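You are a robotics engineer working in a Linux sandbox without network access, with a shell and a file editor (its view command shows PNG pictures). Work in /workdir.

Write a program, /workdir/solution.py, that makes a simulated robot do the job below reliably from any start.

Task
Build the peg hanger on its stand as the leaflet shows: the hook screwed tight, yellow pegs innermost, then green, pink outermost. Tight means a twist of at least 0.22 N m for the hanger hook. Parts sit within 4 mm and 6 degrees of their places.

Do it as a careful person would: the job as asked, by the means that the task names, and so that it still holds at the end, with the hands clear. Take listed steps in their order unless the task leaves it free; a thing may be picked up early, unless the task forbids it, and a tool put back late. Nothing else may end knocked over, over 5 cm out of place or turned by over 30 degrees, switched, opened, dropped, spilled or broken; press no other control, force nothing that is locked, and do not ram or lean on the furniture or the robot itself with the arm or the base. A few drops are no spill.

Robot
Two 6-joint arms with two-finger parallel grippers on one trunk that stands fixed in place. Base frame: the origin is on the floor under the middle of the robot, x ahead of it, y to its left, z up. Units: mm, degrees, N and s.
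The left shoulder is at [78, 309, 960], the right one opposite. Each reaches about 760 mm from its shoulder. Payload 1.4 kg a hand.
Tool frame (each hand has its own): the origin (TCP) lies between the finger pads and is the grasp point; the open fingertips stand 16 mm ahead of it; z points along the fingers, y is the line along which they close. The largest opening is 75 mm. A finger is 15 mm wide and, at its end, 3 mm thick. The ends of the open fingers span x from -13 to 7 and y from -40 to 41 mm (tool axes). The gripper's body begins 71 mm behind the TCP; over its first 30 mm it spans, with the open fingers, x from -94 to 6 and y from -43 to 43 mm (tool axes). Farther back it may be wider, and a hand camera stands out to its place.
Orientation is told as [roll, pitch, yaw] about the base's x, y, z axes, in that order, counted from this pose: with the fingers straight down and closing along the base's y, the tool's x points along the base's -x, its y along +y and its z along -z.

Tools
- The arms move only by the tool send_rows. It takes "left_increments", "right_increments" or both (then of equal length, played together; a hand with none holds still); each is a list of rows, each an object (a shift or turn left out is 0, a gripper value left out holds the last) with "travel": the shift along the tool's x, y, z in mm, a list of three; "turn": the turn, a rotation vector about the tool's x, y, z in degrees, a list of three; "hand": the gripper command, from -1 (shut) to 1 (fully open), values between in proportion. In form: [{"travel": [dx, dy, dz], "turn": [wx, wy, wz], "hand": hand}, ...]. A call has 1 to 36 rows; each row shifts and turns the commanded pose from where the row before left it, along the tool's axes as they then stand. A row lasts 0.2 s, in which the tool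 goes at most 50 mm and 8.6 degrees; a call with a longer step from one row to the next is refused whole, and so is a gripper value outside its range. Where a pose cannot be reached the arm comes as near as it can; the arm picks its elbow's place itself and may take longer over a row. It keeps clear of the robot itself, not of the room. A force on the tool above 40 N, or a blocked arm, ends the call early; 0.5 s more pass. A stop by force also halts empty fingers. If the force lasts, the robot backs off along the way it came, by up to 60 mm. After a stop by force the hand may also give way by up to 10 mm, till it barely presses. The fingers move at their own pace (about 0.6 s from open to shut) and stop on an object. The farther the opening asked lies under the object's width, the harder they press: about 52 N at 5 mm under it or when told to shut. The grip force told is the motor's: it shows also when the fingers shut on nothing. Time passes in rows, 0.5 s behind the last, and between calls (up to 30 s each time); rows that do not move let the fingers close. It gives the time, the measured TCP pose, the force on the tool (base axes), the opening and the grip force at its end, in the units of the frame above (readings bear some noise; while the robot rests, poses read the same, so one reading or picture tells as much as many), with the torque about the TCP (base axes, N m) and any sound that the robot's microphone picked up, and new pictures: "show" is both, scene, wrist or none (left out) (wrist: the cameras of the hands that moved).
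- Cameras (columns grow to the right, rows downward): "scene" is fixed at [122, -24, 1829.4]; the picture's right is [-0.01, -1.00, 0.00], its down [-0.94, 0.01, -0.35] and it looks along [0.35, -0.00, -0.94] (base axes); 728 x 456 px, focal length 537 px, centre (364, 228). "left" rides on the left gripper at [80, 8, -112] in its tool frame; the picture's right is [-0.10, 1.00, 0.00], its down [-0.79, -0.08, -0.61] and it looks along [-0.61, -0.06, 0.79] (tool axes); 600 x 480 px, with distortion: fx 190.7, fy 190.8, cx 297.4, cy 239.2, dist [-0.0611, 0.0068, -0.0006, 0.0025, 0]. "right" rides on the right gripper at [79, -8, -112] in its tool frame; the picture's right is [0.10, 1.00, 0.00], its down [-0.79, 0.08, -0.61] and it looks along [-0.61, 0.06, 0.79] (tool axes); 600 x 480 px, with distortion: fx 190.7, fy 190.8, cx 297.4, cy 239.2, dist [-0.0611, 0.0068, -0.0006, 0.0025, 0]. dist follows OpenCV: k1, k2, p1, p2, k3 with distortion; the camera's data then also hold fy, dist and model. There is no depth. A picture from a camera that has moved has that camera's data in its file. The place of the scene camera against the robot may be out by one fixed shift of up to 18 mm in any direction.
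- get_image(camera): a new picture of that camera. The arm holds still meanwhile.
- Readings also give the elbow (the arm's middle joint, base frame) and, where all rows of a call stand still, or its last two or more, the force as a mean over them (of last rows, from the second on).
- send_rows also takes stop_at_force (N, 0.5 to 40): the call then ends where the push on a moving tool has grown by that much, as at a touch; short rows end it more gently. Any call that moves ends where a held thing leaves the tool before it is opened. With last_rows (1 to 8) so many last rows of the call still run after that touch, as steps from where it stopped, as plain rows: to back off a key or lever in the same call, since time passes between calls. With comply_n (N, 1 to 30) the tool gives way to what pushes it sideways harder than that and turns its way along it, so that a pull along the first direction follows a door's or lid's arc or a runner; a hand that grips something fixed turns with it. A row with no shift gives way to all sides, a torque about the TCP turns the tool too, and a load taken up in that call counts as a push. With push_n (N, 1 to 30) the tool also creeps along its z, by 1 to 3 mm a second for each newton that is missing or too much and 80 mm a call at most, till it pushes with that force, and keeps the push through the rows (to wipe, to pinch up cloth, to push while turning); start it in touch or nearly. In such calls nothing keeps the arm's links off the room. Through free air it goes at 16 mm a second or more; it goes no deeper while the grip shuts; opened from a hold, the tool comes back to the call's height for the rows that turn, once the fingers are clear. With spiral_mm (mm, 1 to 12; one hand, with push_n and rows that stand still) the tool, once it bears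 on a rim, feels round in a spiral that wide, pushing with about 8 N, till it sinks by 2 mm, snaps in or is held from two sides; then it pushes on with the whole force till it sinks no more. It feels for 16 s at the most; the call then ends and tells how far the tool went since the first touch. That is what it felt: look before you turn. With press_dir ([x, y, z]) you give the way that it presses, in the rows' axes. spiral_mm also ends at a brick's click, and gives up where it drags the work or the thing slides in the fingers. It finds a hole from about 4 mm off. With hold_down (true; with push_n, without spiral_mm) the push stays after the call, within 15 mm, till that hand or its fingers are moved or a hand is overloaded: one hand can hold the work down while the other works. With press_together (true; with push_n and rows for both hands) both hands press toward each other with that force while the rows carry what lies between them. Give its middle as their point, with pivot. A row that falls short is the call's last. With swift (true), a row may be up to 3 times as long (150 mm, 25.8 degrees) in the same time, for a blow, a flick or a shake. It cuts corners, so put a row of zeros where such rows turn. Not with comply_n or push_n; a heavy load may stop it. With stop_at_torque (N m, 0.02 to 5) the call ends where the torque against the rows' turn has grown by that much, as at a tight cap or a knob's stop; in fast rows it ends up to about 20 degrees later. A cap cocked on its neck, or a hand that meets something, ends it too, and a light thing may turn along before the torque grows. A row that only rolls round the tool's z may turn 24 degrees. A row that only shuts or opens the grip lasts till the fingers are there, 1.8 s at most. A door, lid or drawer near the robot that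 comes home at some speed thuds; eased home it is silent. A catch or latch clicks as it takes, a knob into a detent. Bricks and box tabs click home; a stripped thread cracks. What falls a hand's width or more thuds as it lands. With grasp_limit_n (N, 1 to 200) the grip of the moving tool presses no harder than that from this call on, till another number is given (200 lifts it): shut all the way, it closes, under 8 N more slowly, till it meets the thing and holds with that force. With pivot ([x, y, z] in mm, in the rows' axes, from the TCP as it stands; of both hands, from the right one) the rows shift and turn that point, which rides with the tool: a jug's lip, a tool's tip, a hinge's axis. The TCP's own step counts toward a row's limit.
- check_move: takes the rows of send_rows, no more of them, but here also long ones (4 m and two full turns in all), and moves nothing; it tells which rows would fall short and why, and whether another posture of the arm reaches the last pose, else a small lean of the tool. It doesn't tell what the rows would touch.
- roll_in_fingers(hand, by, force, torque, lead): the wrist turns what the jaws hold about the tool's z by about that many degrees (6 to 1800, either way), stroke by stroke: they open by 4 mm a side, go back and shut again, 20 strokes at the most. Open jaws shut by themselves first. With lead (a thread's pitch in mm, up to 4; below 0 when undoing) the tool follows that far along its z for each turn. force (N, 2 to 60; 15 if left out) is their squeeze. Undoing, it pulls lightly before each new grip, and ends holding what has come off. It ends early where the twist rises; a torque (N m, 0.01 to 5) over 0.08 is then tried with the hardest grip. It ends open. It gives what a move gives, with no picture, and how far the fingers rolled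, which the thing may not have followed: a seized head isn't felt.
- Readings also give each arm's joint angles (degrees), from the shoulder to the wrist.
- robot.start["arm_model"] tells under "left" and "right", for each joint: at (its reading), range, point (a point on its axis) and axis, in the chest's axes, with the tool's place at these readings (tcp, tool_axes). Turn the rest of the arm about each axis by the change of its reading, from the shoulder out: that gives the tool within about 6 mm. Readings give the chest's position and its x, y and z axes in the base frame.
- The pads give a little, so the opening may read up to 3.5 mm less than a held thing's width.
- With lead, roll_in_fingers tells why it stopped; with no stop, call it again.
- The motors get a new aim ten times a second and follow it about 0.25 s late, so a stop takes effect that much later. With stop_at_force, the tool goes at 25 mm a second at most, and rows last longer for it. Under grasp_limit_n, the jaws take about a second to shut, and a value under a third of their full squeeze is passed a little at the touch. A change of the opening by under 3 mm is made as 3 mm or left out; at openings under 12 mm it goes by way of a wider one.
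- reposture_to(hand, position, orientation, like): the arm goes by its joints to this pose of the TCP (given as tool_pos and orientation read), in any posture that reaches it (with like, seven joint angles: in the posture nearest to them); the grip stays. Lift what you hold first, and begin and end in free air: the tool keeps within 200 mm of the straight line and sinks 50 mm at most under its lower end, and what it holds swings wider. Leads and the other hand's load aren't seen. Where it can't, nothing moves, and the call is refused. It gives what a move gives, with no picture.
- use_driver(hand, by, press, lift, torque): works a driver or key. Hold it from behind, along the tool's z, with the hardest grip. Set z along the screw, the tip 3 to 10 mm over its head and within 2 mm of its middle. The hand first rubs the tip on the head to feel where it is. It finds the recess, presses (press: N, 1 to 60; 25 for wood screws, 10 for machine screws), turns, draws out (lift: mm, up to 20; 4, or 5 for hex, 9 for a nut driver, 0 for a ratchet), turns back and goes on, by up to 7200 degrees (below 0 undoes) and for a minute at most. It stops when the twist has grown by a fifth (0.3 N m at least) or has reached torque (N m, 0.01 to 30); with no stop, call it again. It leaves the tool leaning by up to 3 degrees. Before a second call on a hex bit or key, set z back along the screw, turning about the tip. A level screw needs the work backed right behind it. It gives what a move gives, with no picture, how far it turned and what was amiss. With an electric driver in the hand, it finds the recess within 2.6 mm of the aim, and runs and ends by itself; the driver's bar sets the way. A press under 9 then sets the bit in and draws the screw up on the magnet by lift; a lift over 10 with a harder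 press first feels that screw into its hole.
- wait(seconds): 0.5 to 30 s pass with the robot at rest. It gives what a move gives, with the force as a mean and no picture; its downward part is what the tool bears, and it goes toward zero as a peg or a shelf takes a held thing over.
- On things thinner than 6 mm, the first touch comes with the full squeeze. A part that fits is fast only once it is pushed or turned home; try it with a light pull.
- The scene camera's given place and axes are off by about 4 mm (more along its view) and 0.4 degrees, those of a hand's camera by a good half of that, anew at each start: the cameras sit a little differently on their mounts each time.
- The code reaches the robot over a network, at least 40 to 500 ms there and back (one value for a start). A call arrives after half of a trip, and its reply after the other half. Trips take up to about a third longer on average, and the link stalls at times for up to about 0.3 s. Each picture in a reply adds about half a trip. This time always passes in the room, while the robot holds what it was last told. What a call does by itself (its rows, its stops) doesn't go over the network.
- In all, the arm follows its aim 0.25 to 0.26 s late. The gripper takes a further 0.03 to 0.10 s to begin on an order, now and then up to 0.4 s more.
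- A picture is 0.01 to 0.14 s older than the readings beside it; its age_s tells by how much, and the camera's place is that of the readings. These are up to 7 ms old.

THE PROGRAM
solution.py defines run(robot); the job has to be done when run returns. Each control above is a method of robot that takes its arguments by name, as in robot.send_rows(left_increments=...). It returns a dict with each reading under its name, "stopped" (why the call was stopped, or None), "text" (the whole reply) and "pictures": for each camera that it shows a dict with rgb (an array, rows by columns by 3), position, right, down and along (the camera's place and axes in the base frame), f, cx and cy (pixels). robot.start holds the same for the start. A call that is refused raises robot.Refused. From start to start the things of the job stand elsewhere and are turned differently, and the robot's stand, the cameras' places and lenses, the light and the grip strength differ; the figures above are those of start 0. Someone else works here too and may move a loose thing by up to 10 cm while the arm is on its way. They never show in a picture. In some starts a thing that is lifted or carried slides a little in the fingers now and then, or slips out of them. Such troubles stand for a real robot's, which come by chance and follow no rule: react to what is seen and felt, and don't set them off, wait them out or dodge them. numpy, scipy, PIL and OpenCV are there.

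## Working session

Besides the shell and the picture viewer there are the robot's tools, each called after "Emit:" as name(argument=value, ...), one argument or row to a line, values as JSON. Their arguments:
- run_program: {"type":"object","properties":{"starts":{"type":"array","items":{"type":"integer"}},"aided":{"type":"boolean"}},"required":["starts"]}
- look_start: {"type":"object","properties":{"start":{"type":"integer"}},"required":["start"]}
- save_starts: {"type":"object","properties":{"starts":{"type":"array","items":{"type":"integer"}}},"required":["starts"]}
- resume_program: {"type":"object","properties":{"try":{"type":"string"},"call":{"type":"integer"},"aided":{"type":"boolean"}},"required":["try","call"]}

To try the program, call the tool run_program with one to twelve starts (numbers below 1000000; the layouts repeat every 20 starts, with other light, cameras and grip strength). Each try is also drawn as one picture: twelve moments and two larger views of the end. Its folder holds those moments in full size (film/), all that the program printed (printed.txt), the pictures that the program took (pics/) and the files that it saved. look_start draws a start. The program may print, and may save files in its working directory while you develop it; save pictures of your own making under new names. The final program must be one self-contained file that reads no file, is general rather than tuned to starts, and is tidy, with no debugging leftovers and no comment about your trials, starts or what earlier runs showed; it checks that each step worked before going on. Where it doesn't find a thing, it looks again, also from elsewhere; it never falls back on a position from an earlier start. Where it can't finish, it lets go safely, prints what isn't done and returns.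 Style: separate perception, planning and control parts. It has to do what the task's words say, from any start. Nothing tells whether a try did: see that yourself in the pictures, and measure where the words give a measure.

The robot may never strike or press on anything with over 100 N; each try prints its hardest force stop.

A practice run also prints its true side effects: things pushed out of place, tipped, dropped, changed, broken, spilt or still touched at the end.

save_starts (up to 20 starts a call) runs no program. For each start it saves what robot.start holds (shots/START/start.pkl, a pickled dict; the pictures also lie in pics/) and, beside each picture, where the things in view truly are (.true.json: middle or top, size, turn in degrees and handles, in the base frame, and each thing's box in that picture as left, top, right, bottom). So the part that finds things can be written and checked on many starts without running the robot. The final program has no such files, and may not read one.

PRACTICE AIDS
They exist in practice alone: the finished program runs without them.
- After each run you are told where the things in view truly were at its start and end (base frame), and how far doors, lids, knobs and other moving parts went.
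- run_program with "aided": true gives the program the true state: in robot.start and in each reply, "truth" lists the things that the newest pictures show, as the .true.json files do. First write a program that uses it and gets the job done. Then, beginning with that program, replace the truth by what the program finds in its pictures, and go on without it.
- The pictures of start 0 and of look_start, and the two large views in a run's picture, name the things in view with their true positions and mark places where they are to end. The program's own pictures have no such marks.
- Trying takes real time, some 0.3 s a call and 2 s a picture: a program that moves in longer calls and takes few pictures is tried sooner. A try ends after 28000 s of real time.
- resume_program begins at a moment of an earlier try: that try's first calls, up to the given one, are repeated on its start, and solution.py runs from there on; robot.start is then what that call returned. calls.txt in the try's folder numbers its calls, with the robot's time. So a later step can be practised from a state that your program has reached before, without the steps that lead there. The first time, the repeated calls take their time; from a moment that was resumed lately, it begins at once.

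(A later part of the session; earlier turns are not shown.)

```bash
cd /workdir && sed -n 1,620p solution.py
```

```text
"""Builds the peg hanger on its stand: hub, four arms, hook, then the pegs by colour.

Lengths are in mm and angles in degrees.  A pose is a 4 x 4 matrix.  A twist is a shift
and a rotation vector, both along the outer frame's axes and about the body's own origin.
"""
import collections
import contextlib
import functools
import itertools
from dataclasses import dataclass, field

import cv2
import numpy as np
from scipy.spatial import ConvexHull, cKDTree
from scipy.spatial.transform import Rotation

# ======================================================================================
# Geometry
# ======================================================================================

X, Y, Z = np.eye(3)
RAD = np.pi / 180


def rot(vector):
    return Rotation.from_rotvec(np.asarray(vector, float) * RAD).as_matrix()


def pose(rotation=np.eye(3), position=(0, 0, 0)):
    matrix = np.eye(4)
    matrix[:3, :3], matrix[:3, 3] = rotation, position
    return matrix


def at(x=0.0, y=0.0, z=0.0, yaw=0.0):
    return pose(rot(yaw * Z), (x, y, z))


def inverse(matrix):
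    return pose(matrix[:3, :3].T, -matrix[:3, :3].T @ matrix[:3, 3])


def apply(matrix, points):
    return points @ matrix[:3, :3].T + matrix[:3, 3]


def nudge(matrix, twist):
    return pose(rot(twist[3:]) @ matrix[:3, :3], matrix[:3, 3] + twist[:3])


def shifted(matrix, shift):
    return pose(matrix[:3, :3], matrix[:3, 3] + shift)


def between(start, end):
    """The twist that takes start to end."""
    turn = Rotation.from_matrix(end[:3, :3] @ start[:3, :3].T).as_rotvec() / RAD
    return np.r_[end[:3, 3] - start[:3, 3], turn]


def carried(offset):
    """Maps a body's twist to the twist of a point fixed to it at this offset."""
    matrix = np.eye(6)
    matrix[:3, 3:] = np.cross(np.eye(3), offset).T * RAD
    return matrix


def turned(matrix):
    """Maps a twist along a frame's own axes to the outer axes."""
    return np.kron(np.eye(2), matrix[:3, :3])


def norm(vectors):
    return np.linalg.norm(vectors, axis=-1)


def unit(vectors):
    return vectors / np.maximum(norm(vectors), 1e-9)[..., None]


def facing(direction, position=(0, 0, 0)):
    """A pose whose z axis is the given direction."""
    z = unit(np.asarray(direction, float))
    x = unit(np.cross(Y if abs(z[1]) < 0.9 else X, z))
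    return pose(np.c_[x, np.cross(z, x), z], position)


def nearest_rotation(matrix):
    u, _, vt = np.linalg.svd(matrix)
    return u @ vt


def yaw_of(matrix):
    return np.arctan2(matrix[1, 0] - matrix[0, 1], matrix[0, 0] + matrix[1, 1]) / RAD


def swung(matrix, centre, angle):
    """The pose turned about an upright axis."""
    return at(*centre, angle) @ at(*-centre) @ matrix


def lean(matrix):
    """Degrees between a pose's z axis and the vertical."""
    return np.arccos(np.clip(matrix[2, 2], -1, 1)) / RAD


def dashes(start, end, step):
    """Points and tangents spread along a line."""
    count = max(1, int(norm(end - start) / step))
    points = start + np.outer(np.arange(1, count + 1) / (count + 1), end - start)
    return points, np.tile(unit(end - start), (count, 1))


class Solid:
    """A convex solid: what lies behind all its planes, less its holes."""

    def __init__(self, corners, holes=()):
        self.corners, self.holes = np.asarray(corners, float), holes
        hull = ConvexHull(self.corners)
        self.planes = np.unique(hull.equations.round(5), axis=0)
        self.sharp, self.soft = [], []
        for facet, corner in itertools.product(range(len(hull.simplices)), range(3)):
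            other = hull.neighbors[facet, corner]
            sides = hull.equations[[facet, other]]
            flatness = sides[0, :3] @ sides[1, :3]
            if other > facet and flatness < 0.9999:
                ends = self.corners[np.delete(hull.simplices[facet], corner)]
                (self.sharp if flatness < 0.9 else self.soft).append((ends, sides))

    def distance(self, points):
        return (points @ self.planes[:, :3].T + self.planes[:, 3]).max(-1)

    def span(self, eye, rays, grow):
        """Where along each ray it enters and leaves the solid."""
        slope = rays @ self.planes[:, :3].T
        slope[np.abs(slope) < 1e-9] = 1e-9
        reach = (grow - self.planes[:, :3] @ eye - self.planes[:, 3]) / slope
        return np.where(slope < 0, reach, -1e9).max(1), np.where(slope > 0, reach, 1e9).min(1)

    def hides(self, eye, rays, grow):
        enter, leave = self.span(eye, rays, grow)
        enter, leave = np.maximum(enter, 0), np.minimum(leave, 1)
        hidden = leave > enter
        for hole in self.holes if hidden.any() else ():
            start, end = hole.span(eye, rays, 0.05 - grow)
            hidden &= (start > enter) | (end < leave)
        return hidden

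    def creases(self, step):
        return [dashes(*ends, step) for ends, _ in self.sharp]

    def flanks(self, eye, step):
        """The soft edges along which the eye grazes the solid."""
        return [dashes(*ends, step) for ends, sides in self.soft if np.prod(sides[:, :3] @ eye + sides[:, 3]) < 0]


class Cylinder(Solid):
    def __init__(self, radius, bottom, top, frame=np.eye(4), holes=()):
        self.radius, self.ends, self.frame, self.holes = radius, (bottom, top), frame, holes
        self.origin, self.axis = frame[:3, 3], frame[:3, 2]
        level = self.axis @ self.origin
        self.planes = np.array([[*self.axis, -top - level], [*-self.axis, bottom + level]])
        self.corners = np.vstack([points for points, _ in self.creases(radius / 3)])

    def across(self, vectors):
        return vectors - (vectors @ self.axis)[..., None] * self.axis

    def distance(self, points):
        return np.maximum(super().distance(points), norm(self.across(points - self.origin)) - self.radius)

    def span(self, eye, rays, grow):
        enter, leave = super().span(eye, rays, grow)
        eye, rays = self.across(eye - self.origin), self.across(rays)
        a, b = (rays ** 2).sum(1) + 1e-12, rays @ eye
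        root = np.sqrt(np.maximum(b * b - a * (eye @ eye - (self.radius + grow) ** 2), 0))
        return np.maximum(enter, (-b - root) / a), np.minimum(leave, (-b + root) / a)

    def creases(self, step):
        count = max(12, int(2 * np.pi * self.radius / step))
        angle = (np.arange(count) + 0.5) * 2 * np.pi / count
        outward = np.c_[np.cos(angle), np.sin(angle), np.zeros(count)]
        for z in self.ends:
            yield apply(self.frame, self.radius * outward + z * Z), np.cross(Z, outward) @ self.frame[:3, :3].T

    def flanks(self, eye, step):
        """The two lines along which the eye grazes the cylinder."""
        toward = self.across(eye - self.origin)
        angle = np.arccos(min(1, self.radius / (norm(toward) + 1e-9))) / RAD
        feet = self.origin + self.radius * rot(np.outer((-angle, angle), self.axis)) @ unit(toward)
        return [dashes(*(foot + z * self.axis for z in self.ends), step) for foot in feet]


def box(xs, ys, zs, frame=np.eye(4), holes=()):
    return Solid(apply(frame, np.array(list(itertools.product(xs, ys, zs)), float)), holes)


def cone(*levels):
    """A round solid from the radius at each of its heights."""
    return Solid([rot(yaw * Z) @ (radius, 0, z) for radius, z in levels for yaw in range(0, 360, 20)])


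def both(half):
    return -half, half


class Body:
    """A union of solids, with its edges and clouds of points on and within it."""

    def __init__(self, solids, step=2.5):
        self.solids, self.step = solids, step
        self.corners = np.vstack([solid.corners for solid in solids])
        self.centre = (self.corners.min(0) + self.corners.max(0)) / 2
        self.radius = norm(self.corners - self.centre).max()

    def distance(self, points):
        """Roughly how far each point lies outside; holes count as filled."""
        return np.min([solid.distance(points) for solid in self.solids], axis=0)

    def depth(self, points):
        return np.max([np.min([-solid.distance(points)] + [hole.distance(points) for hole in solid.holes], axis=0)
                       for solid in self.solids], axis=0)

    def hides(self, eye, points, grow):
        return np.any([solid.hides(eye, points - eye, grow) for solid in self.solids], axis=0)

    def sample(self):
        """Keeps those creases of the solids that are still creases of their union."""
        lines = [line for solid in self.solids for piece in (solid, *solid.holes) for line in piece.creases(self.step)]
        points, tangents = map(np.vstack, zip(*lines))
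        u = unit(np.cross(tangents, (0.31, 0.53, 0.79)))
        angles = np.arange(24) * np.pi / 12
        filled = np.mean([self.depth(points + 0.3 * (np.cos(a) * u + np.sin(a) * np.cross(tangents, u))) > 0
                          for a in angles], axis=0)
        sharp = np.abs(np.abs(filled - 0.5) - 0.28) < 0.2
        self.edge_points, self.edge_tangents = points[sharp], tangents[sharp]
        grid = []
        for solid in self.solids:
            axes = [np.linspace(low + 0.01, high - 0.01, int((high - low) / (2 * self.step)) + 3)
                    for low, high in zip(solid.corners.min(0), solid.corners.max(0))]
            grid.append(np.stack(np.meshgrid(*axes), -1).reshape(-1, 3))
        grid = np.vstack(grid)
        depth = self.depth(grid)
        self.cloud = np.vstack([self.edge_points, grid[(depth > 0) & (depth < 1.5 * self.step)]])
        self.core = np.random.default_rng(0).permutation(grid[depth > 0.8])[:60]
        return self

    def outline(self, eye):
        lines = [line for solid in self.solids for line in solid.flanks(eye, self.step)]
        return map(np.vstack, zip((self.edge_points, self.edge_tangents), *lines))


class Linkage:
    """Kinematics of one arm: a swivel, three parallel hinges and a two-axis wrist."""
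    JOINTS = [0, 1, 3, 4, 5, 6]
    SQUARE = np.array([0.0, 0, 90, 0, 90, 0])
    STRAIGHT_ELBOW = 28.0

    def __init__(self, model, chest):
        self.limits = np.array(model["range"], float)[self.JOINTS]
        self.limits[2, 0] = self.STRAIGHT_ELBOW
        self.zero = np.array(model["at"])[self.JOINTS]
        self.points = np.array(model["point"])[self.JOINTS] + chest
        self.axes = unit(np.array(model["axis"])[self.JOINTS])
        self.tool = pose(nearest_rotation(np.array(model["tool_axes"]).T), np.array(model["tcp"]) + chest)
        tool, self.points, axes = self.chain(self.SQUARE)
        self.zero, self.axes, self.tool = self.SQUARE, axes.round(), pose(tool[:3, :3].round(), tool[:3, 3])
        self.points[:, 1] = self.tool[1, 3] = self.points[:, 1].mean()
        self.points[4, 2] = self.points[5, 2] = self.points[3, 2]
        self.points[2, 0] = self.points[1, 0]
        self.base = self.points[0]
        self.signs = (self.axes * [-Z, Y, Y, Y, Z, -X]).sum(1)

    def chain(self, joints):
        """The tool's pose, and a point on and the direction of each joint's axis."""
        motion, points, axes = np.eye(4), [], []
        for point, axis, turn in zip(self.points, self.axes, rot(self.axes * (joints - self.zero)[:, None])):
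            points.append(apply(motion, point))
            axes.append(motion[:3, :3] @ axis)
            motion = motion @ pose(turn, point - turn @ point)
        return motion @ self.tool, np.array(points), np.array(axes)

    def forward(self, joints):
        return self.chain(joints)[0]

    def jacobian(self, joints):
        tool, points, axes = self.chain(joints)
        return np.vstack([np.cross(axes, tool[:3, 3] - points).T * RAD, axes.T])

    def backward(self, tools):
        """Joint angles for one pose or many; beyond reach, the elbow's angle runs on below straight."""
        base, shoulder, elbow, hinge, wrist, _ = self.points
        rotation = tools[..., :3, :3] @ self.tool[:3, :3].T
        centre = tools[..., :3, 3] + rotation @ (wrist - self.tool[:3, 3]) - base
        swivel = np.arctan2(centre[..., 1], centre[..., 0])
        cos, sin = np.cos(swivel)[..., None], np.sin(swivel)[..., None]
        radial = cos * rotation[..., 0, :] + sin * rotation[..., 1, :]
        sideways = cos * rotation[..., 1, :] - sin * rotation[..., 0, :]
        pitch = np.arctan2(-rotation[..., 2, 0], radial[..., 0])
        link = wrist[0] - hinge[0]
        out = norm(centre[..., :2]) - link * np.cos(pitch) - (shoulder - base)[0]
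        up = centre[..., 2] + link * np.sin(pitch) - (shoulder - base)[2]
        upper, fore = norm(elbow - shoulder), norm(hinge - elbow)
        cosine = (out ** 2 + up ** 2 - upper ** 2 - fore ** 2) / (2 * upper * fore)
        bend = np.arccos(np.clip(cosine, -1, 1))
        raised = np.arctan2(out, up) - np.arctan2(fore * np.sin(bend), upper + fore * np.cos(bend))
        folded = bend + np.arcsin((hinge - elbow)[2] / fore) - np.maximum(cosine - 1, 0)
        angles = np.stack([-swivel, raised, folded, (pitch - raised - folded + 1.5 * np.pi) % (2 * np.pi) - np.pi,
                           np.arccos(np.clip(-sideways[..., 0], -1, 1)),
                           np.arctan2(sideways[..., 2], sideways[..., 1])], -1) / RAD
        return self.SQUARE + self.signs * (angles - self.SQUARE)

    def within(self, joints, margin):
        return np.clip(joints, self.limits[:, 0] + margin, self.limits[:, 1] - margin)

    def room(self, joints):
        """Degrees left to the nearest joint limit."""
        return np.minimum(joints - self.limits[:, 0], self.limits[:, 1] - joints).min(-1)


# ======================================================================================
# Shapes of the things and of the robot
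# ======================================================================================

TABLE = 740.0
TABLE_AREA = np.array([[320.0, -560.0], [900.0, 560.0]])
POST_TOP, TENON_TOP = 85.5, 98.4
HUB_TOP, STUD_TOP = 27.7, 51.5
SOCKET = 17.5
ARM_THICK, TONGUE, TONGUE_END = 9.6, -70.5, -29.2
RINGS = (-20.0, 20.0, 60.0)
RAIL_TOP, RACK_TOP = 26.8, 90.0
PEG_HEAD, PEG_HANDLES, PEG_LENGTH = 13.2, 39.5, 92.0
HOOK_EYE, HOOK_HOME, THREAD_PITCH = 52.5, HUB_TOP + ARM_THICK, 2.5
RACK_HOLES = [(x, y) for x in (-50, 0, 50) for y in (-69, -23, 23, 69)]
PEG_COLOURS = ("yellow", "green", "pink")


@dataclass(eq=False)
class Part:
    """A kind of thing: its shape, over how many degrees its heading may differ when it stands right,
    how it may rest (the right way first), the other poses in which it looks much the same, and those
    in which only a small piece of it lies elsewhere."""
    name: str
    body: Body
    headings: float
    rests: list = field(default_factory=lambda: [np.eye(4)])
    lookalikes: list = ()
    twins: list = ()

    def stances(self, rest, step):
        """The ways in which it may be turned while it rests so."""
        span = self.headings if rest[2, :3] @ self.rests[0][2, :3] > 0.95 else 360
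        return [at(yaw=yaw) @ rest for yaw in np.arange(-span / 2, span / 2, step)]


def lying(body, *downs):
    """The poses in which a body lies on the table with about these of its directions downward."""
    planes = ConvexHull(body.corners).equations
    centre = body.core.mean(0)
    feet = centre - (planes[:, :3] @ centre + planes[:, 3])[:, None] * planes[:, :3]
    stable = planes[(feet @ planes[:, :3].T + planes[:, 3]).max(1) < 0.3]
    faces = [stable[(stable[:, :3] @ down).argmax()] for down in downs]
    return [pose(Rotation.align_vectors(-Z, face[:3])[0].as_matrix(), -face[3] * Z) for face in faces]


TENON = Part("tenon", Body([box(both(7.85), both(7.85), (POST_TOP - 0.5, TENON_TOP))], 1.5).sample(), 90)


def stand_part():
    return Part("stand", Body([Cylinder(49.6, 0, 11.2), Cylinder(16.2, 11, POST_TOP), *TENON.body.solids]).sample(), 90)


def hub_part():
    sockets = [box((SOCKET - 4.15, SOCKET + 4.15), both(6.25), (4, HUB_TOP + 1), at(yaw=yaw))
               for yaw in range(0, 360, 90)]
    body = Body([box(both(26), both(26), (0, HUB_TOP), holes=sockets), Cylinder(4.7, HUB_TOP - 1, STUD_TOP)]).sample()
    return Part("hub", body, 90, lying(body, -Z, X, X + 1.2 * Z))


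def arm_part():
    flat = (-ARM_THICK, 0)
    rings = [Cylinder(14.9, *flat, at(x), [Cylinder(9.25, -ARM_THICK - 0.1, 0.1, at(x))]) for x in RINGS]
    necks = [box((x + 11, x + 29), both(6.95), flat) for x in RINGS[:2]]
    bar = box((-75, RINGS[0] - 10), both(9.85), flat)
    tongue = box((TONGUE - 3.9, TONGUE + 3.9), both(5.9), (TONGUE_END, -1))
    body = Body(rings + necks + [bar, tongue]).sample()
    rests = lying(body, -Z, Y, -Y, Y - 0.45 * Z, -Y - 0.45 * Z, Z, -X)
    return Part("arm", body, 360, rests, [at(yaw=180), at(2 * RINGS[1], yaw=180)], [pose(rot(180 * X), -ARM_THICK * Z)])


def hook_part():
    upright = pose(rot(90 * X), (0, 0, HOOK_EYE))
    mouth = Solid([(x, y, z + HOOK_EYE) for x, z in ((0, 0), (-40, -8), (-40, -40), (0, -40)) for y in both(3.85)])
    eye = Cylinder(22, *both(3.75), upright, [Cylinder(15, *both(3.85), upright), mouth])
    body = Body([Cylinder(26, 0, 4.8), Cylinder(14.2, 4, 20), Cylinder(4.3, 19, 33), eye]).sample()
    return Part("hook", body, 360, lying(body, -Z, Y + 0.3 * Z, 0.3 * Z - Y, X, -X), [at(yaw=180)])


def peg_part():
    profile = ((7.3, -PEG_HANDLES), (5.4, -PEG_HANDLES), (2.2, -62), (-0.1, -66), (-0.1, -68), (5.5, -68))
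    handles = [Solid([(x, side * y, z) for x in both(4) for y, z in profile]) for side in (-1, 1)]
    jaws = Solid([(x, y, z) for x in both(4) for half, z in ((5.5, -67.9), (5.5, -80), (2.8, -PEG_LENGTH)) for y in both(half)])
    knob = [Cylinder(11.1, -PEG_HEAD, 0), Cylinder(8.9, -21, -PEG_HEAD + 1), cone((8.8, -20.9), (1.9, -28))]
    body = Body([*knob, Cylinder(1.9, -52, -22), *handles, jaws]).sample()
    return Part("peg", body, 360, lying(body, X, X + Y, Y, Y - X))


def rack_part():
    legs = [box(both(75), (95.4, 104.6), (0, RACK_TOP), at(yaw=yaw)) for yaw in (0, 180)]
    return Part("rack", Body([box(both(75), both(104.6), (RACK_TOP - 8, RACK_TOP))] + legs, 4).sample(), 180)


def rails_part():
    rails = [box((x - 4.8, x + 4.8), both(100), (0, RAIL_TOP)) for x in (-46, 40)]
    ties = [box((-46, 40), (y - 4, y + 4), (0, 8)) for y in both(96)]
    return Part("rails", Body(rails + ties).sample(), 360)


def leaflet_part():
    return Part("leaflet", Body([box((0, 298), both(210.5), (-2, 0))], 5).sample(), 100, [pose(rot(-56.5 * Y), (0, 0, 3))])


STAND, HUB, ARM, HOOK, PEG = stand_part(), hub_part(), arm_part(), hook_part(), peg_part()
RACK, RAILS, LEAFLET = rack_part(), rails_part(), leaflet_part()

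FINGER_TIP = ((6, 16, 3), (-7, 16, 3), (-17, 4, 5), (-35, -18, 9), (5.5, -18, 10), (5.5, 0, 7))
FINGER_ROOT = ((-35, -18, 9), (5.5, -18, 10), (5.5, -62, 25), (-55, -33, 10), (-55, -62, 25))
FINGER_HEEL = ((-55, -33, 10), (-95, -47, 6), (-95, -62, 12), (-55, -62, 25))
# The lines that bound a fingertip as its own hand's camera sees it.
FINGER_OUTLINE = np.array([[(-8.4, 0.7, 16), (-18.8, 0.7, 4)], [(-18.8, 0.7, 4), (-32.6, 0.7, -18)], [(6, 2.4, 16), (5.5, 5.8, 0)]])


def finger(side):
    """One finger with its pad in the plane y = 0; each corner is x, z and the thickness there."""
    return Body([Solid([(x, side * y, z) for x, z, thick in piece for y in (0, thick)])
                 for piece in (FINGER_TIP, FINGER_ROOT, FINGER_HEEL)])


# Where the pads bear on what they hold.
PADS = at(z=10)
FINGERS = {side: finger(side) for side in (-1, 1)}
PALM = Body([box((-94, 6), both(43), (-101, -66)), Cylinder(32, -205, -100, at(-44))])
CAMERA_POD = Body([box((74, 102), both(21), (-136, -106)), box((-20, 80), both(12), (-130, -112))])
UPPER_ARM = Body([Cylinder(48, -30, 300)])
WRIST = Body([Cylinder(48, -45, 85)])
TRUNK = Body([box((-100, 150), both(460), (835, 897)), *(Cylinder(60, 890, 1030, at(60, y)) for y in both(305))])


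def gripper(opening):
    """The bodies of a gripper, each with its pose in the tool frame."""
    return [(body, at(y=side * opening / 2)) for side, body in FINGERS.items()] + [(PALM, at()), (CAMERA_POD, at())]


def links(points):
    """The bodies of an arm's links, given the points on its joints' axes."""
    return [(body, facing(points[i + 1] - points[i], points[i])) for i, body in ((1, UPPER_ARM), (2, UPPER_ARM), (3, WRIST))]


# ======================================================================================
# Perception
# ======================================================================================

RANDOM = np.random.default_rng(0)
GOOD_FIT = 0.55
# A picture in which the table is darker than this is brightened.
LIT_TABLE = 150.0
# By how many pixels a whole outline may seem too wide or too narrow; it makes the distance of a thin part doubtful.
OUTLINE_DOUBT = 0.25
RESTING = np.array([1, 1, 0, 0, 0, 1.0])
MOUNT_DOUBT = np.array([2.2, 1.4, 2.2, 0.3, 0.3, 0.3])


def spread(shift, turn):
    return np.array([shift] * 3 + [turn] * 3, float)


class Edges:
    """The edges in an image and, for eight directions, how far each pixel is from one that faces that way."""

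    def __init__(self, image):
        self.image, smooth = image, cv2.GaussianBlur(image, (0, 0), 0.9)
        gx, gy = cv2.Sobel(smooth, cv2.CV_32F, 1, 0), cv2.Sobel(smooth, cv2.CV_32F, 0, 1)
        channel = (gx * gx + gy * gy).argmax(2)[..., None]
        gx, gy = (np.take_along_axis(g, channel, 2)[..., 0] for g in (gx, gy))
        edges, angle = cv2.Canny(gx.astype(np.int16), gy.astype(np.int16), 22, 40, L2gradient=True) > 0, np.arctan2(gy, gx)
        others = [~edges | (np.abs(np.sin(angle - k * np.pi / 8)) > 0.36) for k in range(8)]
        self.distance = np.stack([cv2.distanceTransform(other.astype(np.uint8), cv2.DIST_L2, 3) for other in others])

    def seek(self, pixels, normals, reach):
        """For each pixel, how far along its normal the likeliest edge lies, and whether there is one."""
        steps = np.arange(-reach - 1, reach + 1.01, 0.5)
        line = pixels[:, None] + steps[None, :, None] * normals[:, None]
        along = (normals[:, ::-1] * (1, -1))[:, None]
        profile = sum(cv2.remap(self.image, (line + side * along).astype(np.float32), None, cv2.INTER_CUBIC,
                                borderMode=cv2.BORDER_REPLICATE) for side in (-0.7, 0, 0.7)) / 3
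        slope = norm(profile[:, 2:] - profile[:, :-2]) / np.sqrt(3)
        before, here, after, steps = slope[:, :-2], slope[:, 1:-1], slope[:, 2:], steps[2:-2]
        score = ((here >= before) & (here > after) & (here > 3)) * np.sqrt(here) * np.exp(-0.5 * (steps / (0.6 * reach)) ** 2)
        best = np.arange(len(pixels)), score.argmax(1)
        fine = 0.25 * (before - after)[best] / np.minimum((before - 2 * here + after)[best], -1e-6)
        return steps[best[1]] + fine, score[best] > 0


def camera_pose(picture):
    return pose(nearest_rotation(np.array([picture["right"], picture["down"], picture["along"]]).T), picture["position"])


def hues(colours):
    """How reddish and how bluish these colours are, whatever their brightness."""
    logs = np.log(colours + 4)
    return logs[..., ::2] - logs[..., 1:2]


class View:
    """One picture with its lens, its edges and its colours; it is placed once a thing on the table was measured in it."""

    def __init__(self, camera, picture, usual_table=None):
        self.camera, self.placed = camera, False
        self.image = picture["rgb"].astype(np.float32)
        self.size = np.array(self.image.shape[1::-1])
        self.focal = np.array([picture["f"], picture.get("fy", picture["f"])])
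        self.middle = np.array([picture["cx"], picture["cy"]]) - 0.5
        self.distortion = np.array(picture.get("dist", np.zeros(5)), float)
        self.told = self.pose = camera_pose(picture)
        self.smooth = cv2.GaussianBlur(self.image, (0, 0), 0.9)
        samples = self.table_colours(usual_table)
        self.table, gain = np.median(samples, axis=0), max(1.0, float(LIT_TABLE / np.percentile(samples[:, 1], 90)))
        self.image, self.smooth = gain * self.image, gain * self.smooth
        self.colours = self.classify(gain * self.table)

    def project(self, points):
        local = apply(inverse(self.pose), points)
        flat = np.clip(local[..., :2] / np.maximum(local[..., 2:], 1), -2.2, 2.2)
        x, y = flat[..., 0], flat[..., 1]
        r = x * x + y * y
        k1, k2, p1, p2, k3 = self.distortion
        gain = 1 + r * (k1 + r * (k2 + r * k3))
        bent = [x * gain + 2 * p1 * x * y + p2 * (r + 2 * x * x), y * gain + p1 * (r + 2 * y * y) + 2 * p2 * x * y]
        return np.stack(bent, -1) * self.focal + self.middle

    def shows(self, points):
        local, pixels = apply(inverse(self.pose), points), self.project(points)
        return ((local[..., 2] > 20) & (norm(local[..., :2]) < 2.1 * local[..., 2])
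                & (pixels > 5).all(-1) & (pixels < self.size - 6).all(-1))

    def on_level(self, pixels, height):
        """Where the rays through these pixels meet a level plane; those that miss it go far off."""
        lens = np.array([[self.focal[0], 0, self.middle[0]], [0, self.focal[1], self.middle[1]], [0, 0, 1]])
        flat = cv2.undistortPointsIter(pixels.reshape(-1, 1, 2).astype(float), lens, self.distortion, None, None,
                                       (3, 30, 1e-8)).reshape(-1, 2)
        rays = np.c_[flat, np.ones(len(flat))] @ self.pose[:3, :3].T
        return self.pose[:3, 3] + rays * ((height - self.pose[2, 3]) / np.minimum(rays[:, 2], -1e-3))[:, None]

    def cells(self, points):
        """Row and column of each point."""
        pixels = np.clip(self.project(points) + 0.5, 0, self.size - 1).astype(int)
        return pixels[..., 1], pixels[..., 0]

    def edges(self):
        return Edges(self.image)

    def hue_edges(self):
        """The edges with differences of hue made stronger: a white part may be just as bright as the table."""
        return Edges(self.image + 1.7 * cv2.GaussianBlur(self.image - self.image.mean(2, keepdims=True), (0, 0), 0.75))

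    def table_colours(self, usual):
        """Samples of the bare table's colour, without its deepest shadows.

        They have about the hue that is usual with this camera; in its first picture, that is the commonest light one.
        """
        grid = np.stack(np.meshgrid(*np.linspace(*TABLE_AREA, 70).T, [TABLE]), -1).reshape(-1, 3)
        colours = self.smooth[self.cells(grid[self.shows(grid)])]
        if usual is None:
            light = colours[colours[:, 1] > 0.5 * np.percentile(colours[:, 1], 90)]
            usual = light[cKDTree(hues(light)).query_ball_point(hues(light), 0.04, return_length=True).argmax()]
        bare = colours[(np.abs(hues(colours) - hues(usual)) < 0.13).all(1) & (colours[:, 1] > 0.2 * usual[1])]
        return bare[bare[:, 1] > 0.32 * np.percentile(bare[:, 1], 90)] if len(bare) > 20 else usual[None]

    def classify(self, table):
        """Masks of the parts' colours, judged against the table's so that the light drops out."""
        red, green, blue = np.moveaxis(np.log((self.smooth + 4) / (table + 4)), 2, 0)
        reddish, bluish = red - green, blue - green
        return {"blue": (reddish < -0.11) & (bluish > 0.34),
                "pink": (reddish > 0.28) & (bluish > 0.12),
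                "green": (reddish < -0.3) & (bluish < 0.05),
                "yellow": (np.abs(reddish - 0.05) < 0.2) & (bluish < -0.45 - np.maximum(reddish - 0.12, 0) * 4),
                "wood": (reddish > 0.15) & (bluish < 0.05) & (bluish > -0.65),
                "white": (np.abs(reddish + 0.03) < 0.11) & (np.abs(bluish - 0.17) < 0.115) & (green > -0.55)}


def sight_fingers(view, mount, opening):
    """By what twist a hand's camera is off its mount, judged by the open fingertips; None if they do not show well."""
    lines = [dashes(*(ends + opening / 2 * Y) * (1, side, 1), 1.8) for ends in FINGER_OUTLINE for side in (-1, 1)]
    points, tangents = map(np.vstack, zip(*lines))

    def projected(twist, along=0):
        view.pose = nudge(mount, twist)
        return view.project(points + along * tangents)

    twist, stiffness = np.zeros(6), np.diag(MOUNT_DOUBT ** -2)
    for reach in (7, 6, 4, 3, 2, 1.5, 1.5):
        pixels = projected(twist)
        normals = unit(projected(twist, 1) - pixels)[:, ::-1] * (-1, 1)
        slopes = np.stack([((projected(twist + 0.01 * axis) - pixels) * normals).sum(1) / 0.01 for axis in np.eye(6)], 1)
        offsets, found = view.edges.seek(pixels, normals, reach)
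        trusted = slopes.T * found / (1 + (offsets / (0.35 * reach)) ** 2) / 0.5 ** 2
        twist = twist + np.linalg.solve(trusted @ slopes + stiffness, trusted @ offsets - stiffness @ twist)
    return twist if np.mean(found & (np.abs(offsets) < 0.5)) > 0.92 else None


@dataclass
class Fit:
    """A part's pose in a picture; pull is the twist by which the guess held it back.

    Quality is the share of its edges that agree, seen the share that is in sight, and evidence their length.
    """
    pose: np.ndarray
    pull: np.ndarray
```

```bash
cd /workdir && sed -n 620,1150p solution.py
```

```text
    pull: np.ndarray
    covariance: np.ndarray
    quality: float
    seen: float
    evidence: float

    def beats(self, other, margin):
        return self.quality > other.quality + margin + 5 / self.evidence


@dataclass
class Features:
    """What a picture should show of a part, in the part's frame: edges, points within, and points just outside.

    For each edge point, open_sides tells whether the part ends there along the normal, and against it.
    """
    points: np.ndarray
    normals: np.ndarray
    weights: np.ndarray
    open_sides: np.ndarray
    core: np.ndarray
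    halo: np.ndarray
    seen: float


def octant(normals):
    return np.round(np.arctan2(normals[..., 1], normals[..., 0]) * 8 / np.pi).astype(int) % 8


def uncrowded(pixels, weights):
    """Less weight for edges that fall on the same spot of the picture, as those of a flat part seen from the side do."""
    cells = np.unique(pixels // 3 @ (1, 1000), return_inverse=True)[1]
    return weights / np.maximum(1, np.bincount(cells, weights)[cells] / 2.5)


class Matcher:
    """Fits one part's shape to one picture, among bodies that may hide it."""

    def __init__(self, view, part, colour, screens, alike=()):
        self.view, self.part, self.body, self.mask = view, part, part.body, view.colours[colour]
        self.eye, self.screens, self.alike = view.pose[:3, 3], screens, alike
        self.pale = colour == "white" and view.camera != "scene"
        self.edges = view.hue_edges if self.pale else view.edges

    def unhidden(self, points, screens=None):
        """Which of these points are in the picture and behind no other body."""
        clear = self.view.shows(points)
        rays = points - self.eye
        for body, place, grow in self.screens if screens is None else screens:
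            centre = apply(place, body.centre) - self.eye
            nearest = np.clip(rays @ centre / (rays ** 2).sum(1), 0, 1)[:, None] * rays
            near = np.flatnonzero(clear & (norm(nearest - centre) < body.radius + grow))
            if len(near):
                back = inverse(place)
                clear[near] = ~body.hides(apply(back, self.eye), apply(back, points[near]), grow)
        return clear

    def features(self, place):
        eye = apply(inverse(place), self.eye)
        points, tangents = self.body.outline(eye)
        front = ~self.body.hides(eye, points, -0.15)
        points, tangents = points[front], tangents[front]
        clear = self.unhidden(apply(place, points))
        points, tangents = points[clear], tangents[clear]
        pixels = self.view.project(apply(place, points))
        run = self.view.project(apply(place, points + 0.1 * tangents)) - pixels
        weights = uncrowded(pixels, np.minimum(2, norm(run) * 10 * self.body.step / 3))
        core = self.body.core[self.unhidden(apply(place, self.body.core))]
        aside = unit(np.cross(points - eye, tangents)) * (norm(points - eye) * 3.5 / self.view.focal[0])[:, None]
        beyond = eye + 8 * (np.vstack([points + aside, points - aside]) - eye)
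        outside = ~self.body.hides(eye, beyond, 0.7)
        beyond = RANDOM.permutation(beyond[outside])[:100]
        halo = eye + (beyond[self.unhidden(apply(place, beyond), self.alike)] - eye) / 8
        return Features(points, unit(run)[:, ::-1] * (-1, 1), weights, outside.reshape(2, -1), core, halo, clear.mean())

    def coloured(self, points):
        """The share of these points that show the part's colour."""
        return self.mask[self.view.cells(points)].sum(-1) / max(1, points.shape[-2])

    def search(self, place, covariance, features):
        """The best-looking pose within the given uncertainty, by repeated sampling."""
        weights = features.weights
        some = RANDOM.choice(len(weights), min(len(weights), 90), replace=False, p=weights / weights.sum())
        direction = octant(features.normals[some])
        root = np.linalg.cholesky(covariance)
        blur = self.blur(place, covariance)
        draws = np.vstack([np.zeros(6), RANDOM.normal(size=(int(np.clip(150 * blur, 200, 2500)), 6))])
        for shrink in (0.4, 0.25, 0.15, 0.1, 0.06, 0.03):
            cap = np.clip(1.5 * blur * shrink, 2.5, 8)
            twists = draws @ root.T
            turns, origins = (rot(twists[:, 3:]) @ place[:3, :3]).transpose(0, 2, 1), place[:3, 3] + twists[:, None, :3]
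            gaps = self.edges.distance[(direction, *self.view.cells(features.points[some] @ turns + origins))]
            cost = (np.minimum(gaps, cap).mean(1) / cap + 0.004 * (draws ** 2).sum(1)
                    + 0.5 * self.coloured(features.halo[:30] @ turns + origins)
                    - 0.5 * self.coloured(features.core[:24] @ turns + origins))
            best = draws[np.argsort(cost)[:15]]
            draws = np.vstack([best, np.repeat(best, 20, 0) + 1.3 * shrink * RANDOM.normal(size=(300, 6))])
        return nudge(place, root @ best[0])

    def slopes(self, place, points):
        """Pixels of these points, and how they move with a twist of the part."""
        pixels = self.view.project(apply(place, points))
        moved = [self.view.project(apply(nudge(place, 0.01 * axis), points)) for axis in np.eye(6)]
        return pixels, np.stack([(other - pixels) / 0.01 for other in moved], -1)

    def blur(self, place, covariance):
        """The uncertainty in pixels."""
        slopes = self.slopes(place, self.body.core[:12])[1]
        return np.sqrt(np.einsum("nij,jk,nik->n", slopes, covariance, slopes).mean())

    def fit(self, guess, covariance):
        """The pose near a guess at which the edges agree best; None if too little is in sight."""
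        place, features = guess, self.features(guess)
        covariance = covariance + 1e-4 * np.eye(6)
        if features.weights.sum() > 8 and self.blur(guess, covariance) > 1:
            place = self.search(guess, covariance, features)
            features = self.features(place)
        points, normals, weights = features.points, features.normals, features.weights
        if weights.sum() <= (8 if features.seen > 0.2 else 25):
            return None
        stiffness = np.linalg.inv(covariance)
        for reach in (2.5, 2, 1.5, 1.5):
            pixels, slopes = self.slopes(place, points)
            offsets, found = self.edges.seek(pixels, normals, reach)
            slopes = np.einsum("ni,nij->nj", normals, slopes)
            step, drift = np.zeros(6), between(guess, place)
            for _ in range(4):
                trust = weights * found / (1 + ((offsets - slopes @ step) / (0.35 * reach)) ** 2) / 0.5 ** 2
                information = slopes.T @ (slopes * trust[:, None])
                step = np.linalg.solve(information + stiffness, slopes.T @ (trust * offsets) - stiffness @ drift)
            place = nudge(place, step)
        on_edge = self.edges.distance[(octant(normals), *self.view.cells(apply(place, points)))] < 1.5
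        quality = np.average(on_edge & found & (np.abs(offsets - slopes @ step) < 0.9),
                             weights=weights * np.where(features.open_sides.any(0), 1, 0.35))
        if len(features.core) > 3:
            quality *= min(1, self.shade(place) + self.coloured(apply(place, features.core)))
        if len(features.halo) > 8:
            quality *= min(1, 1.2 - self.coloured(apply(place, features.halo)))
        scatter = np.linalg.inv(information + 1e-3 * np.eye(6))
        swelling = scatter @ slopes.T @ (trust * (np.array([OUTLINE_DOUBT, -OUTLINE_DOUBT]) @ features.open_sides))
        doubt = scatter + np.outer(swelling, swelling) + self.shape_doubt(place)
        return Fit(place, scatter @ stiffness @ between(guess, place), doubt, quality, features.seen, weights.sum())

    def shade(self, place):
        """How much a lack of the part's colour is forgiven: white turns grey in the shadow of a hand."""
        return np.interp(norm(place[:3, 3] - self.eye), (250, 350), (0.92, 0.75)) if self.pale else 0.5

    def unexplained(self, place, other):
        """The share of the part's points that, in the other pose, show its colour where this pose leaves the picture bare."""
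        core = apply(other, self.body.core)
        core = core[self.unhidden(core)]
        bare = self.unhidden(self.eye + 8 * (core - self.eye), [(self.body, place, 1), *self.alike])
        return self.coloured(core[bare]) * bare.sum() / max(1, len(core))

    def better(self, fit, rival, margin):
        """The fit, unless a rival clearly agrees better with the edges and the colour."""
        if rival is None or not rival.beats(fit, margin):
            return fit
        lost = self.unexplained(rival.pose, fit.pose) - self.unexplained(fit.pose, rival.pose)
        return rival if rival.beats(fit, margin + lost) else fit

    def proof(self, place, other):
        """How much speaks for a pose in those pixels that the part covers in it and not in the other."""
        points = apply(place, self.body.cloud)
        points = points[self.unhidden(points)]
        points = points[self.unhidden(self.eye + 8 * (points - self.eye), [(self.body, other, 1), *self.alike])]
        return (self.mask[tuple(np.unique(self.view.cells(points), axis=1))] - 0.25).sum()

    def fuller(self, fit, rival, margin):
        """The fit, unless a rival agrees as well with the edges and clearly better with where the colour shows."""
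        if rival is None or rival.quality < max(GOOD_FIT, fit.quality - 0.04):
            return fit
        return rival if self.proof(rival.pose, fit.pose) > self.proof(fit.pose, rival.pose) + margin else fit

    def unmistaken(self, fit):
        """The fit, or a clearly better one in a pose that looks much like it."""
        for place in [fit.pose @ other for other in self.part.lookalikes] if fit.quality < 0.8 else ():
            other = self.fit(place, self.leeway(place))
            if other and other.seen > 0.5 and other.evidence > 0.7 * fit.evidence and other.beats(fit, 0.04):
                fit = other
        for place in [fit.pose @ twin for twin in self.part.twins]:
            if self.proof(place, fit.pose) > self.proof(fit.pose, place):
                fit = self.fuller(fit, self.fit(place, np.diag(spread(1.5, 1.5) ** 2)), 6)
        return fit

    def contrast(self, place):
        """How sharply the picture changes across the part's edges if it has this pose."""
        features = self.features(place)
        pixels, aside = self.view.project(apply(place, features.points)), 0.7 * features.normals
        sides = cv2.remap(self.view.smooth, np.float32([pixels + aside, pixels - aside]), None, cv2.INTER_LINEAR)
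        return np.average(np.sqrt(norm(sides[0] - sides[1])), weights=features.weights)

    def shape_doubt(self, place):
        """Covariance that stays however many edges agree, as shading and shape shift them all alike."""
        ray = apply(place, self.body.centre) - self.eye
        pixel = norm(ray) / self.view.focal[0]
        sideways, turn = 0.12 + 0.2 * pixel, 0.002 + 0.3 * pixel / self.body.radius
        sigma = np.array([sideways, sideways, sideways + 0.7 * turn * norm(ray)] + [turn / RAD] * 3)
        root = carried(-place[:3, :3] @ self.body.centre) @ turned(facing(ray)) * sigma
        return root @ root.T

    def hunt(self, rests, slack, claimed, area, tries):
        """Fits of the part, about as it may rest, wherever its colour shows outside the claimed bodies; best first."""
        mask = cv2.morphologyEx(self.mask.astype(np.uint8), cv2.MORPH_OPEN, np.ones((2, 2)))
        pixels = np.argwhere(mask)[:, ::-1]
        guesses, scores = [], []
        for rest in rests if len(pixels) else ():
            middle = apply(rest, self.body.core).mean(0)
            spots = self.view.on_level(RANDOM.permutation(pixels)[:20000], TABLE + middle[2])
            spots = spots[((spots[:, :2] > area[0]) & (spots[:, :2] < area[1])).all(1)]
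            spots = spots[np.unique((spots[:, :2] // (self.body.radius / 9)), axis=0, return_index=True)[1]]
            spots = spots[self.unhidden(spots) & self.unhidden(2 * spots - self.eye, claimed)]
            spots = RANDOM.permutation(spots)[:500]
            for base in self.part.stances(shifted(rest, -middle), np.clip(800 / self.body.radius, 8, 20)) if len(spots) else ():
                scores.append(self.rough_scores(base, spots))
                guesses += [(base, spot) for spot in spots]
        fits, tried = [], []
        for index in np.argsort(-np.concatenate(scores))[:3000] if scores else ():
            guess = shifted(*guesses[index])
            marks = apply(guess, self.body.core[:8])
            if all(norm(marks - other).mean() > 0.35 * self.body.radius for other in tried):
                tried.append(marks)
                fits.append(self.fit(guess, self.leeway(guess) + np.diag(slack ** 2)))
                if len(tried) == tries:
                    break
        return sorted(map(self.unmistaken, filter(None, fits)), key=lambda fit: -fit.quality * min(1, 0.5 + fit.seen))

    def leeway(self, guess):
        """Covariance of a guess that comes from a hunt."""
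        scatter = RESTING * spread(self.body.radius / 9 + 2, 7) + spread(0.012 * norm(guess[:3, 3] - self.eye), 1)
        return np.diag(scatter ** 2)

    def rough_scores(self, base, spots):
        """How well colour and edges agree if the part, turned as base, lay at each of these spots."""
        eye = apply(inverse(shifted(base, np.median(spots, axis=0))), self.eye)
        points, tangents = self.body.outline(eye)
        some = RANDOM.permutation(len(points))[:140]
        some = some[~self.body.hides(eye, points[some], -0.15)]
        points = apply(base, points[some]) + spots[:, None]
        run = self.view.project(points + tangents[some] @ base[:3, :3].T) - self.view.project(points)
        direction = octant(run[..., ::-1] * (-1, 1))
        cap = np.maximum(3, self.view.focal[0] * self.body.radius / 6 / norm(spots - self.eye))[:, None]
        gaps = np.minimum(self.edges.distance[(direction, *self.view.cells(points))] / cap, 1).mean(1)
        return self.coloured(apply(base, self.body.core) + spots[:, None]) - gaps


# How far a thing may have shifted: by a knock, by a slip in the fingers, or by a turn between the pads.
KNOCK, SLIP, PIVOT = spread(3.5, 4), (3.5, 1, 3.5, 2.5, 9, 2.5), (0.7, 0.3, 0.7, 1, 8, 1)
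# A thing that has turned between the pads by more degrees than this is in another grip altogether.
SWING = 20.0
# How far a thing may be from resting flat: where it was set out, or where it fell.
FLAT, PROPPED = spread(0.5, 0.3), np.array([0.5, 0.5, 12, 10, 10, 0.3])


class Belief:
    """A Kalman filter over the robot's calibration and the poses of all things."""

    def __init__(self):
        self.mean, self.covariance, self.used = np.zeros(300), np.zeros((300, 300)), 0

    def add(self, sigma, mean=0.0):
        block = slice(self.used, self.used + len(sigma))
        self.used, self.mean[block] = block.stop, mean
        self.loosen(block, sigma)
        return block

    def rows(self, block, matrix):
        """A Jacobian that is this matrix on the block and zero elsewhere."""
        jacobian = np.zeros((len(matrix), len(self.mean)))
        jacobian[:, block] = matrix
        return jacobian

    def spread_of(self, jacobian):
        return jacobian @ self.covariance @ jacobian.T

    def loosen(self, block, sigma):
        self.covariance[block, block] += np.diag(np.square(sigma))

    def redefine(self, block, jacobian, sigma):
        """Makes the block's error a function of all errors, plus fresh noise."""
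        own, cross = self.spread_of(jacobian), jacobian @ self.covariance
        self.covariance[block], self.covariance[:, block] = cross, cross.T
        self.covariance[block, block] = own
        self.loosen(block, sigma)

    def update(self, jacobian, surprise, noise):
        cross = self.covariance @ jacobian.T
        gain = cross @ np.linalg.inv(jacobian @ cross + noise)
        self.mean += gain @ surprise
        self.covariance -= gain @ cross.T
        self.covariance = (self.covariance + self.covariance.T) / 2


def told_pose(readings, side):
    rotation = Rotation.from_euler("xyz", readings[side + "_orientation"], degrees=True).as_matrix()
    return pose(rotation @ np.diag([-1.0, 1, -1]), readings[side + "_tool_pos"])


class Limb:
    """Where one arm truly is, given what its motors read.

    The joints' zero errors mainly turn the tool: for a hand that reaches down, a shift makes up for the rest.
    """
    REACHING_DOWN = np.array([0.0, 45, 85, 50, 90, 0])
    PLAY = np.array([0.14, 0.09, 0.06, 0.12, 0.16, 0.12])
    MASSES = np.array([1.2, 1.0, 0.5, 0.8])
    CARRIED_BY = np.triu(np.ones((4, 4)))[[0, 0, 1, 2, 3, 3]]

    def __init__(self, side, start, belief):
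        self.side, self.belief = side, belief
        self.linkage = Linkage(start["arm_model"][side], np.array(start["chest position"]))
        self.mount = inverse(told_pose(start, side)) @ camera_pose(start["pictures"][side])
        self.offsets, self.shift = belief.add([1.5, 1.2, 1.2, 4, 2, 4]), belief.add(np.zeros(3))
        belief.redefine(self.shift, belief.rows(self.offsets, -self.linkage.jacobian(self.REACHING_DOWN)[:3]), [4] * 3)
        self.sag = belief.add([0, 0.05, 0.08, 0.25, 0.5, 0.8], [0, 0.02, 0.06, 0.28, 0.68, 1.5])
        self.footing = belief.add([1.5, 1.5, 1.5, 0.6, 0.8, 0])
        self.mount_error = belief.add(MOUNT_DOUBT)
        self.play = belief.add(self.PLAY)
        self.joints, self.opening = self.linkage.backward(told_pose(start, side)), 75.0
        self.snags = collections.deque(maxlen=8)

    def note(self, joints):
        """Takes new motor angles; the play in the joints is then another."""
        travel = np.abs(joints - self.joints).max()
        if travel > 0.12:
            self.belief.mean[self.play] *= 0.4
            self.belief.redefine(self.play, self.belief.rows(self.play, 0.4 * np.eye(6)), 0.92 * self.PLAY)
            self.belief.loosen(self.offsets, [0.004 * np.sqrt(travel)] * 6)
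        self.joints = joints

    def gravity(self, joints):
        """The torque of the arm's own weight about each joint, N m."""
        tool, points, axes = self.linkage.chain(joints)
        centres = np.array([points[1:3].mean(0), points[2:4].mean(0), points[4], apply(tool, np.array([-35, 0, -90]))])
        moments = np.cross(centres[None] - points[:, None], -0.0098 * Z) @ axes[..., None]
        return (moments[..., 0] * self.MASSES * self.CARRIED_BY).sum(1)

    def shifting(self, joints):
        """The changes of the angles that shift the tool by a millimetre along each axis."""
        return np.linalg.solve(self.linkage.jacobian(self.linkage.within(joints, 2)), np.eye(6, 3))

    def bend(self, joints):
        """By how much the links stand off the motors' angles."""
        mean = self.belief.mean
        return mean[self.offsets] + mean[self.sag] * self.gravity(joints) + self.shifting(joints) @ mean[self.shift]

    def base(self):
        foot = pose(position=self.linkage.base)
        return nudge(foot, self.belief.mean[self.footing]) @ inverse(foot)

    def chain(self, joints):
        tool, points, _ = self.linkage.chain(joints + self.bend(joints))
        base = self.base()
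        return base @ tool, apply(base, points)

    def tool(self):
        """The tool's pose now and its Jacobian on the belief."""
        angles = self.joints + self.bend(self.joints) + self.belief.mean[self.play]
        tool, slopes, rows = self.base() @ self.linkage.forward(angles), self.linkage.jacobian(angles), self.belief.rows
        return tool, (rows(self.offsets, slopes) + rows(self.play, slopes)
                      + rows(self.sag, slopes * self.gravity(self.joints))
                      + rows(self.shift, slopes @ self.shifting(self.joints))
                      + rows(self.footing, carried(tool[:3, 3] - self.linkage.base)))

    def attached(self, place, block):
        """Pose and Jacobian of something fixed to the tool, whose own error is in this block."""
        tool, jacobian = self.tool()
        place = tool @ nudge(place, self.belief.mean[block])
        return place, carried(place[:3, 3] - tool[:3, 3]) @ jacobian + self.belief.rows(block, turned(tool))

    def rough_joints(self, tools):
        """About the motor angles for many tool poses; the elbow is told as straight as it may have to be."""
        tools = inverse(self.base()) @ tools
        elbow = self.linkage.backward(tools)[..., 2]
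        tools[..., :3, 3] -= self.belief.mean[self.shift]
        joints = self.linkage.backward(tools) - self.belief.mean[self.offsets]
        joints[..., 2] = np.minimum(elbow, joints[..., 2] - 0.7 * (elbow - joints[..., 2]))
        return joints

    def joints_for(self, tool):
        """The motor angles that truly put the tool there."""
        angles = joints = self.linkage.backward(inverse(self.base()) @ tool)
        for share in (0.7, 0.8, 1, 1, 1):
            joints = joints + share * (angles - self.bend(joints) - joints)
        return joints

    def bodies(self, joints=None, opening=None):
        tool, points = self.chain(self.joints if joints is None else joints)
        hand = gripper(self.opening if opening is None else opening)
        return [(body, tool @ place) for body, place in hand] + links(points)


@dataclass(eq=False)
class Thing:
    """One real thing; its place is in its holder's tool frame while it is held.  Home: seen to be right in its seat."""
    part: Part
    colour: str
    block: slice
    place: np.ndarray = None
    holder: Limb = None
    seat: "Seat" = None
    home: bool = False
    loose: bool = True

    def __str__(self):
        return f"{self.colour} {self.part.name}"


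@dataclass(eq=False)
class Seat:
    """A place for a part on another thing: its poses there, how deep it goes in, its leading point,
    how far aside it may seem when it is in, and how far it has to be screwed on before it stays."""
    base: Thing
    poses: list
    depth: float
    tip: np.ndarray
    doubt: float = 4.0
    screw: float = 0.0


class World:
    """What is known of the robot and the things on the table."""

    def __init__(self, start):
        self.belief = Belief()
        self.limbs = {side: Limb(side, start, self.belief) for side in ("left", "right")}
        self.scene_error = self.belief.add(spread(11, 0.4))
        self.things, self.table_colours = [], {}

    def new(self, part, colour, loose=True):
        self.things.append(Thing(part, colour, self.belief.add(np.zeros(6)), loose=loose))
        return self.things[-1]

    def known(self, *left_out):
        return [thing for thing in self.things if thing.place is not None and thing not in left_out]

    def locate(self, thing):
        if thing.holder:
            return thing.holder.attached(thing.place, thing.block)
        return nudge(thing.place, self.belief.mean[thing.block]), self.belief.rows(thing.block, np.eye(6))

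    def pose(self, thing):
        return self.locate(thing)[0] if thing.holder else nudge(thing.place, self.belief.mean[thing.block])

    def pinched(self, thing):
        """A thing's pose once the fingers shut on it from above: they set a leaning arm up on its edge."""
        place = self.pose(thing)
        if thing.part is not ARM or thing.holder or abs(place[2, 1]) < 0.75:
            return place
        x, y, middle = unit(place[:3, 0] * (1, 1, 0)), np.sign(place[2, 1]) * Z, -ARM_THICK / 2 * Z
        return pose(np.c_[x, y, np.cross(x, y)], apply(place, middle)) @ at(*-middle)

    def grip(self, thing):
        """A held thing's pose in the tool frame."""
        return nudge(thing.place, self.belief.mean[thing.block])

    def put(self, thing, place, sigma, like=None, holder=None):
        """Sets a thing's pose, as uncertain as the given (pose, Jacobian) that it hangs on, and sigma more."""
        jacobian = np.zeros((6, len(self.belief.mean)))
        if like:
            jacobian = carried(place[:3, 3] - like[0][:3, 3]) @ like[1]
        if holder:
            tool, of_tool = holder.tool()
            jacobian = turned(tool).T @ (jacobian - carried(place[:3, 3] - tool[:3, 3]) @ of_tool)
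            place = inverse(tool) @ place
        thing.place, thing.holder, thing.seat, thing.home, self.belief.mean[thing.block] = place, holder, None, False, 0
        self.belief.redefine(thing.block, jacobian, sigma)

    def held_by(self, limb):
        return next((thing for thing in self.things if thing.holder is limb), None)

    def view(self, camera, picture):
        view = View(camera, picture, self.table_colours.get(camera))
        self.table_colours.setdefault(camera, view.table)
        if camera in self.limbs:
            limb = self.limbs[camera]
            limb.note(limb.linkage.backward(view.told @ inverse(limb.mount)))
        return view

    def camera(self, view):
        if view.camera in self.limbs:
            limb = self.limbs[view.camera]
            return limb.attached(limb.mount, limb.mount_error)
        return nudge(view.told, self.belief.mean[self.scene_error]), self.belief.rows(self.scene_error, np.eye(6))

    def calibrate(self, view):
        """Takes in where a hand's camera sees its own fingertips."""
        limb = self.limbs[view.camera]
        twist, slopes = sight_fingers(view, limb.mount, limb.opening), carried(-limb.mount[:3, 3])[:3]
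        if twist is not None:
            surprise = slopes @ (twist - self.belief.mean[limb.mount_error])
            self.belief.update(self.belief.rows(limb.mount_error, slopes), surprise, 0.7 ** 2 * np.eye(3))

    def matcher(self, view, thing):
        view.pose = self.camera(view)[0]
        screens = [(other.part.body, self.pose(other), -0.15) for other in self.known(thing)]
        for side, limb in self.limbs.items():
            bodies = limb.bodies()
            screens += [(*body, 1.5) for body in bodies[:3]] if side == view.camera else [(*body, 6) for body in bodies]
        alike = [(other.part.body, self.pose(other), 2) for other in self.known(thing) if other.colour == thing.colour]
        return Matcher(view, thing.part, thing.colour, screens, alike)

    def relation(self, view, thing):
        """A thing's pose, and the Jacobian of its twist as the camera would see it."""
        (place, of_thing), (camera, of_camera) = self.locate(thing), self.camera(view)
        return place, of_thing - carried(place[:3, 3] - camera[:3, 3]) @ of_camera

    @staticmethod
    def mishap(thing, place, sigma):
        """The covariance of a shift of a thing at rest or, along the tool's axes, of a held one between the pads."""
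        if not thing.holder:
            return np.diag(np.square(sigma))
        pads = thing.holder.tool()[0] @ PADS
        root = carried(place[:3, 3] - pads[:3, 3]) @ turned(pads) * sigma
        return root @ root.T

    def dangling(self, matcher, thing, fit):
        """The fit of a held thing, or a better one in which its weight has swung it far round between the pads."""
        pads, before = thing.holder.tool()[0] @ PADS, self.pose(thing)
        for angle in (-30, 30, -48, 48, -66, 66):
            place = pads @ pose(rot(angle * Y)) @ inverse(pads) @ before
            rival = matcher.fit(place, self.mishap(thing, place, SLIP) + np.diag(spread(0.7, 0.7) ** 2))
            if rival and norm(between(before, rival.pose)[3:]) > SWING:
                fit = matcher.fuller(fit, rival, 15)
        return fit

    def measure(self, view, thing, shift=None):
        """Updates the belief by the thing's look in a picture.  True: seen; False: not there; None: no telling.

        With a shift that it may have had, the thing is sought that far; else it counts only where it was expected.
        """
```

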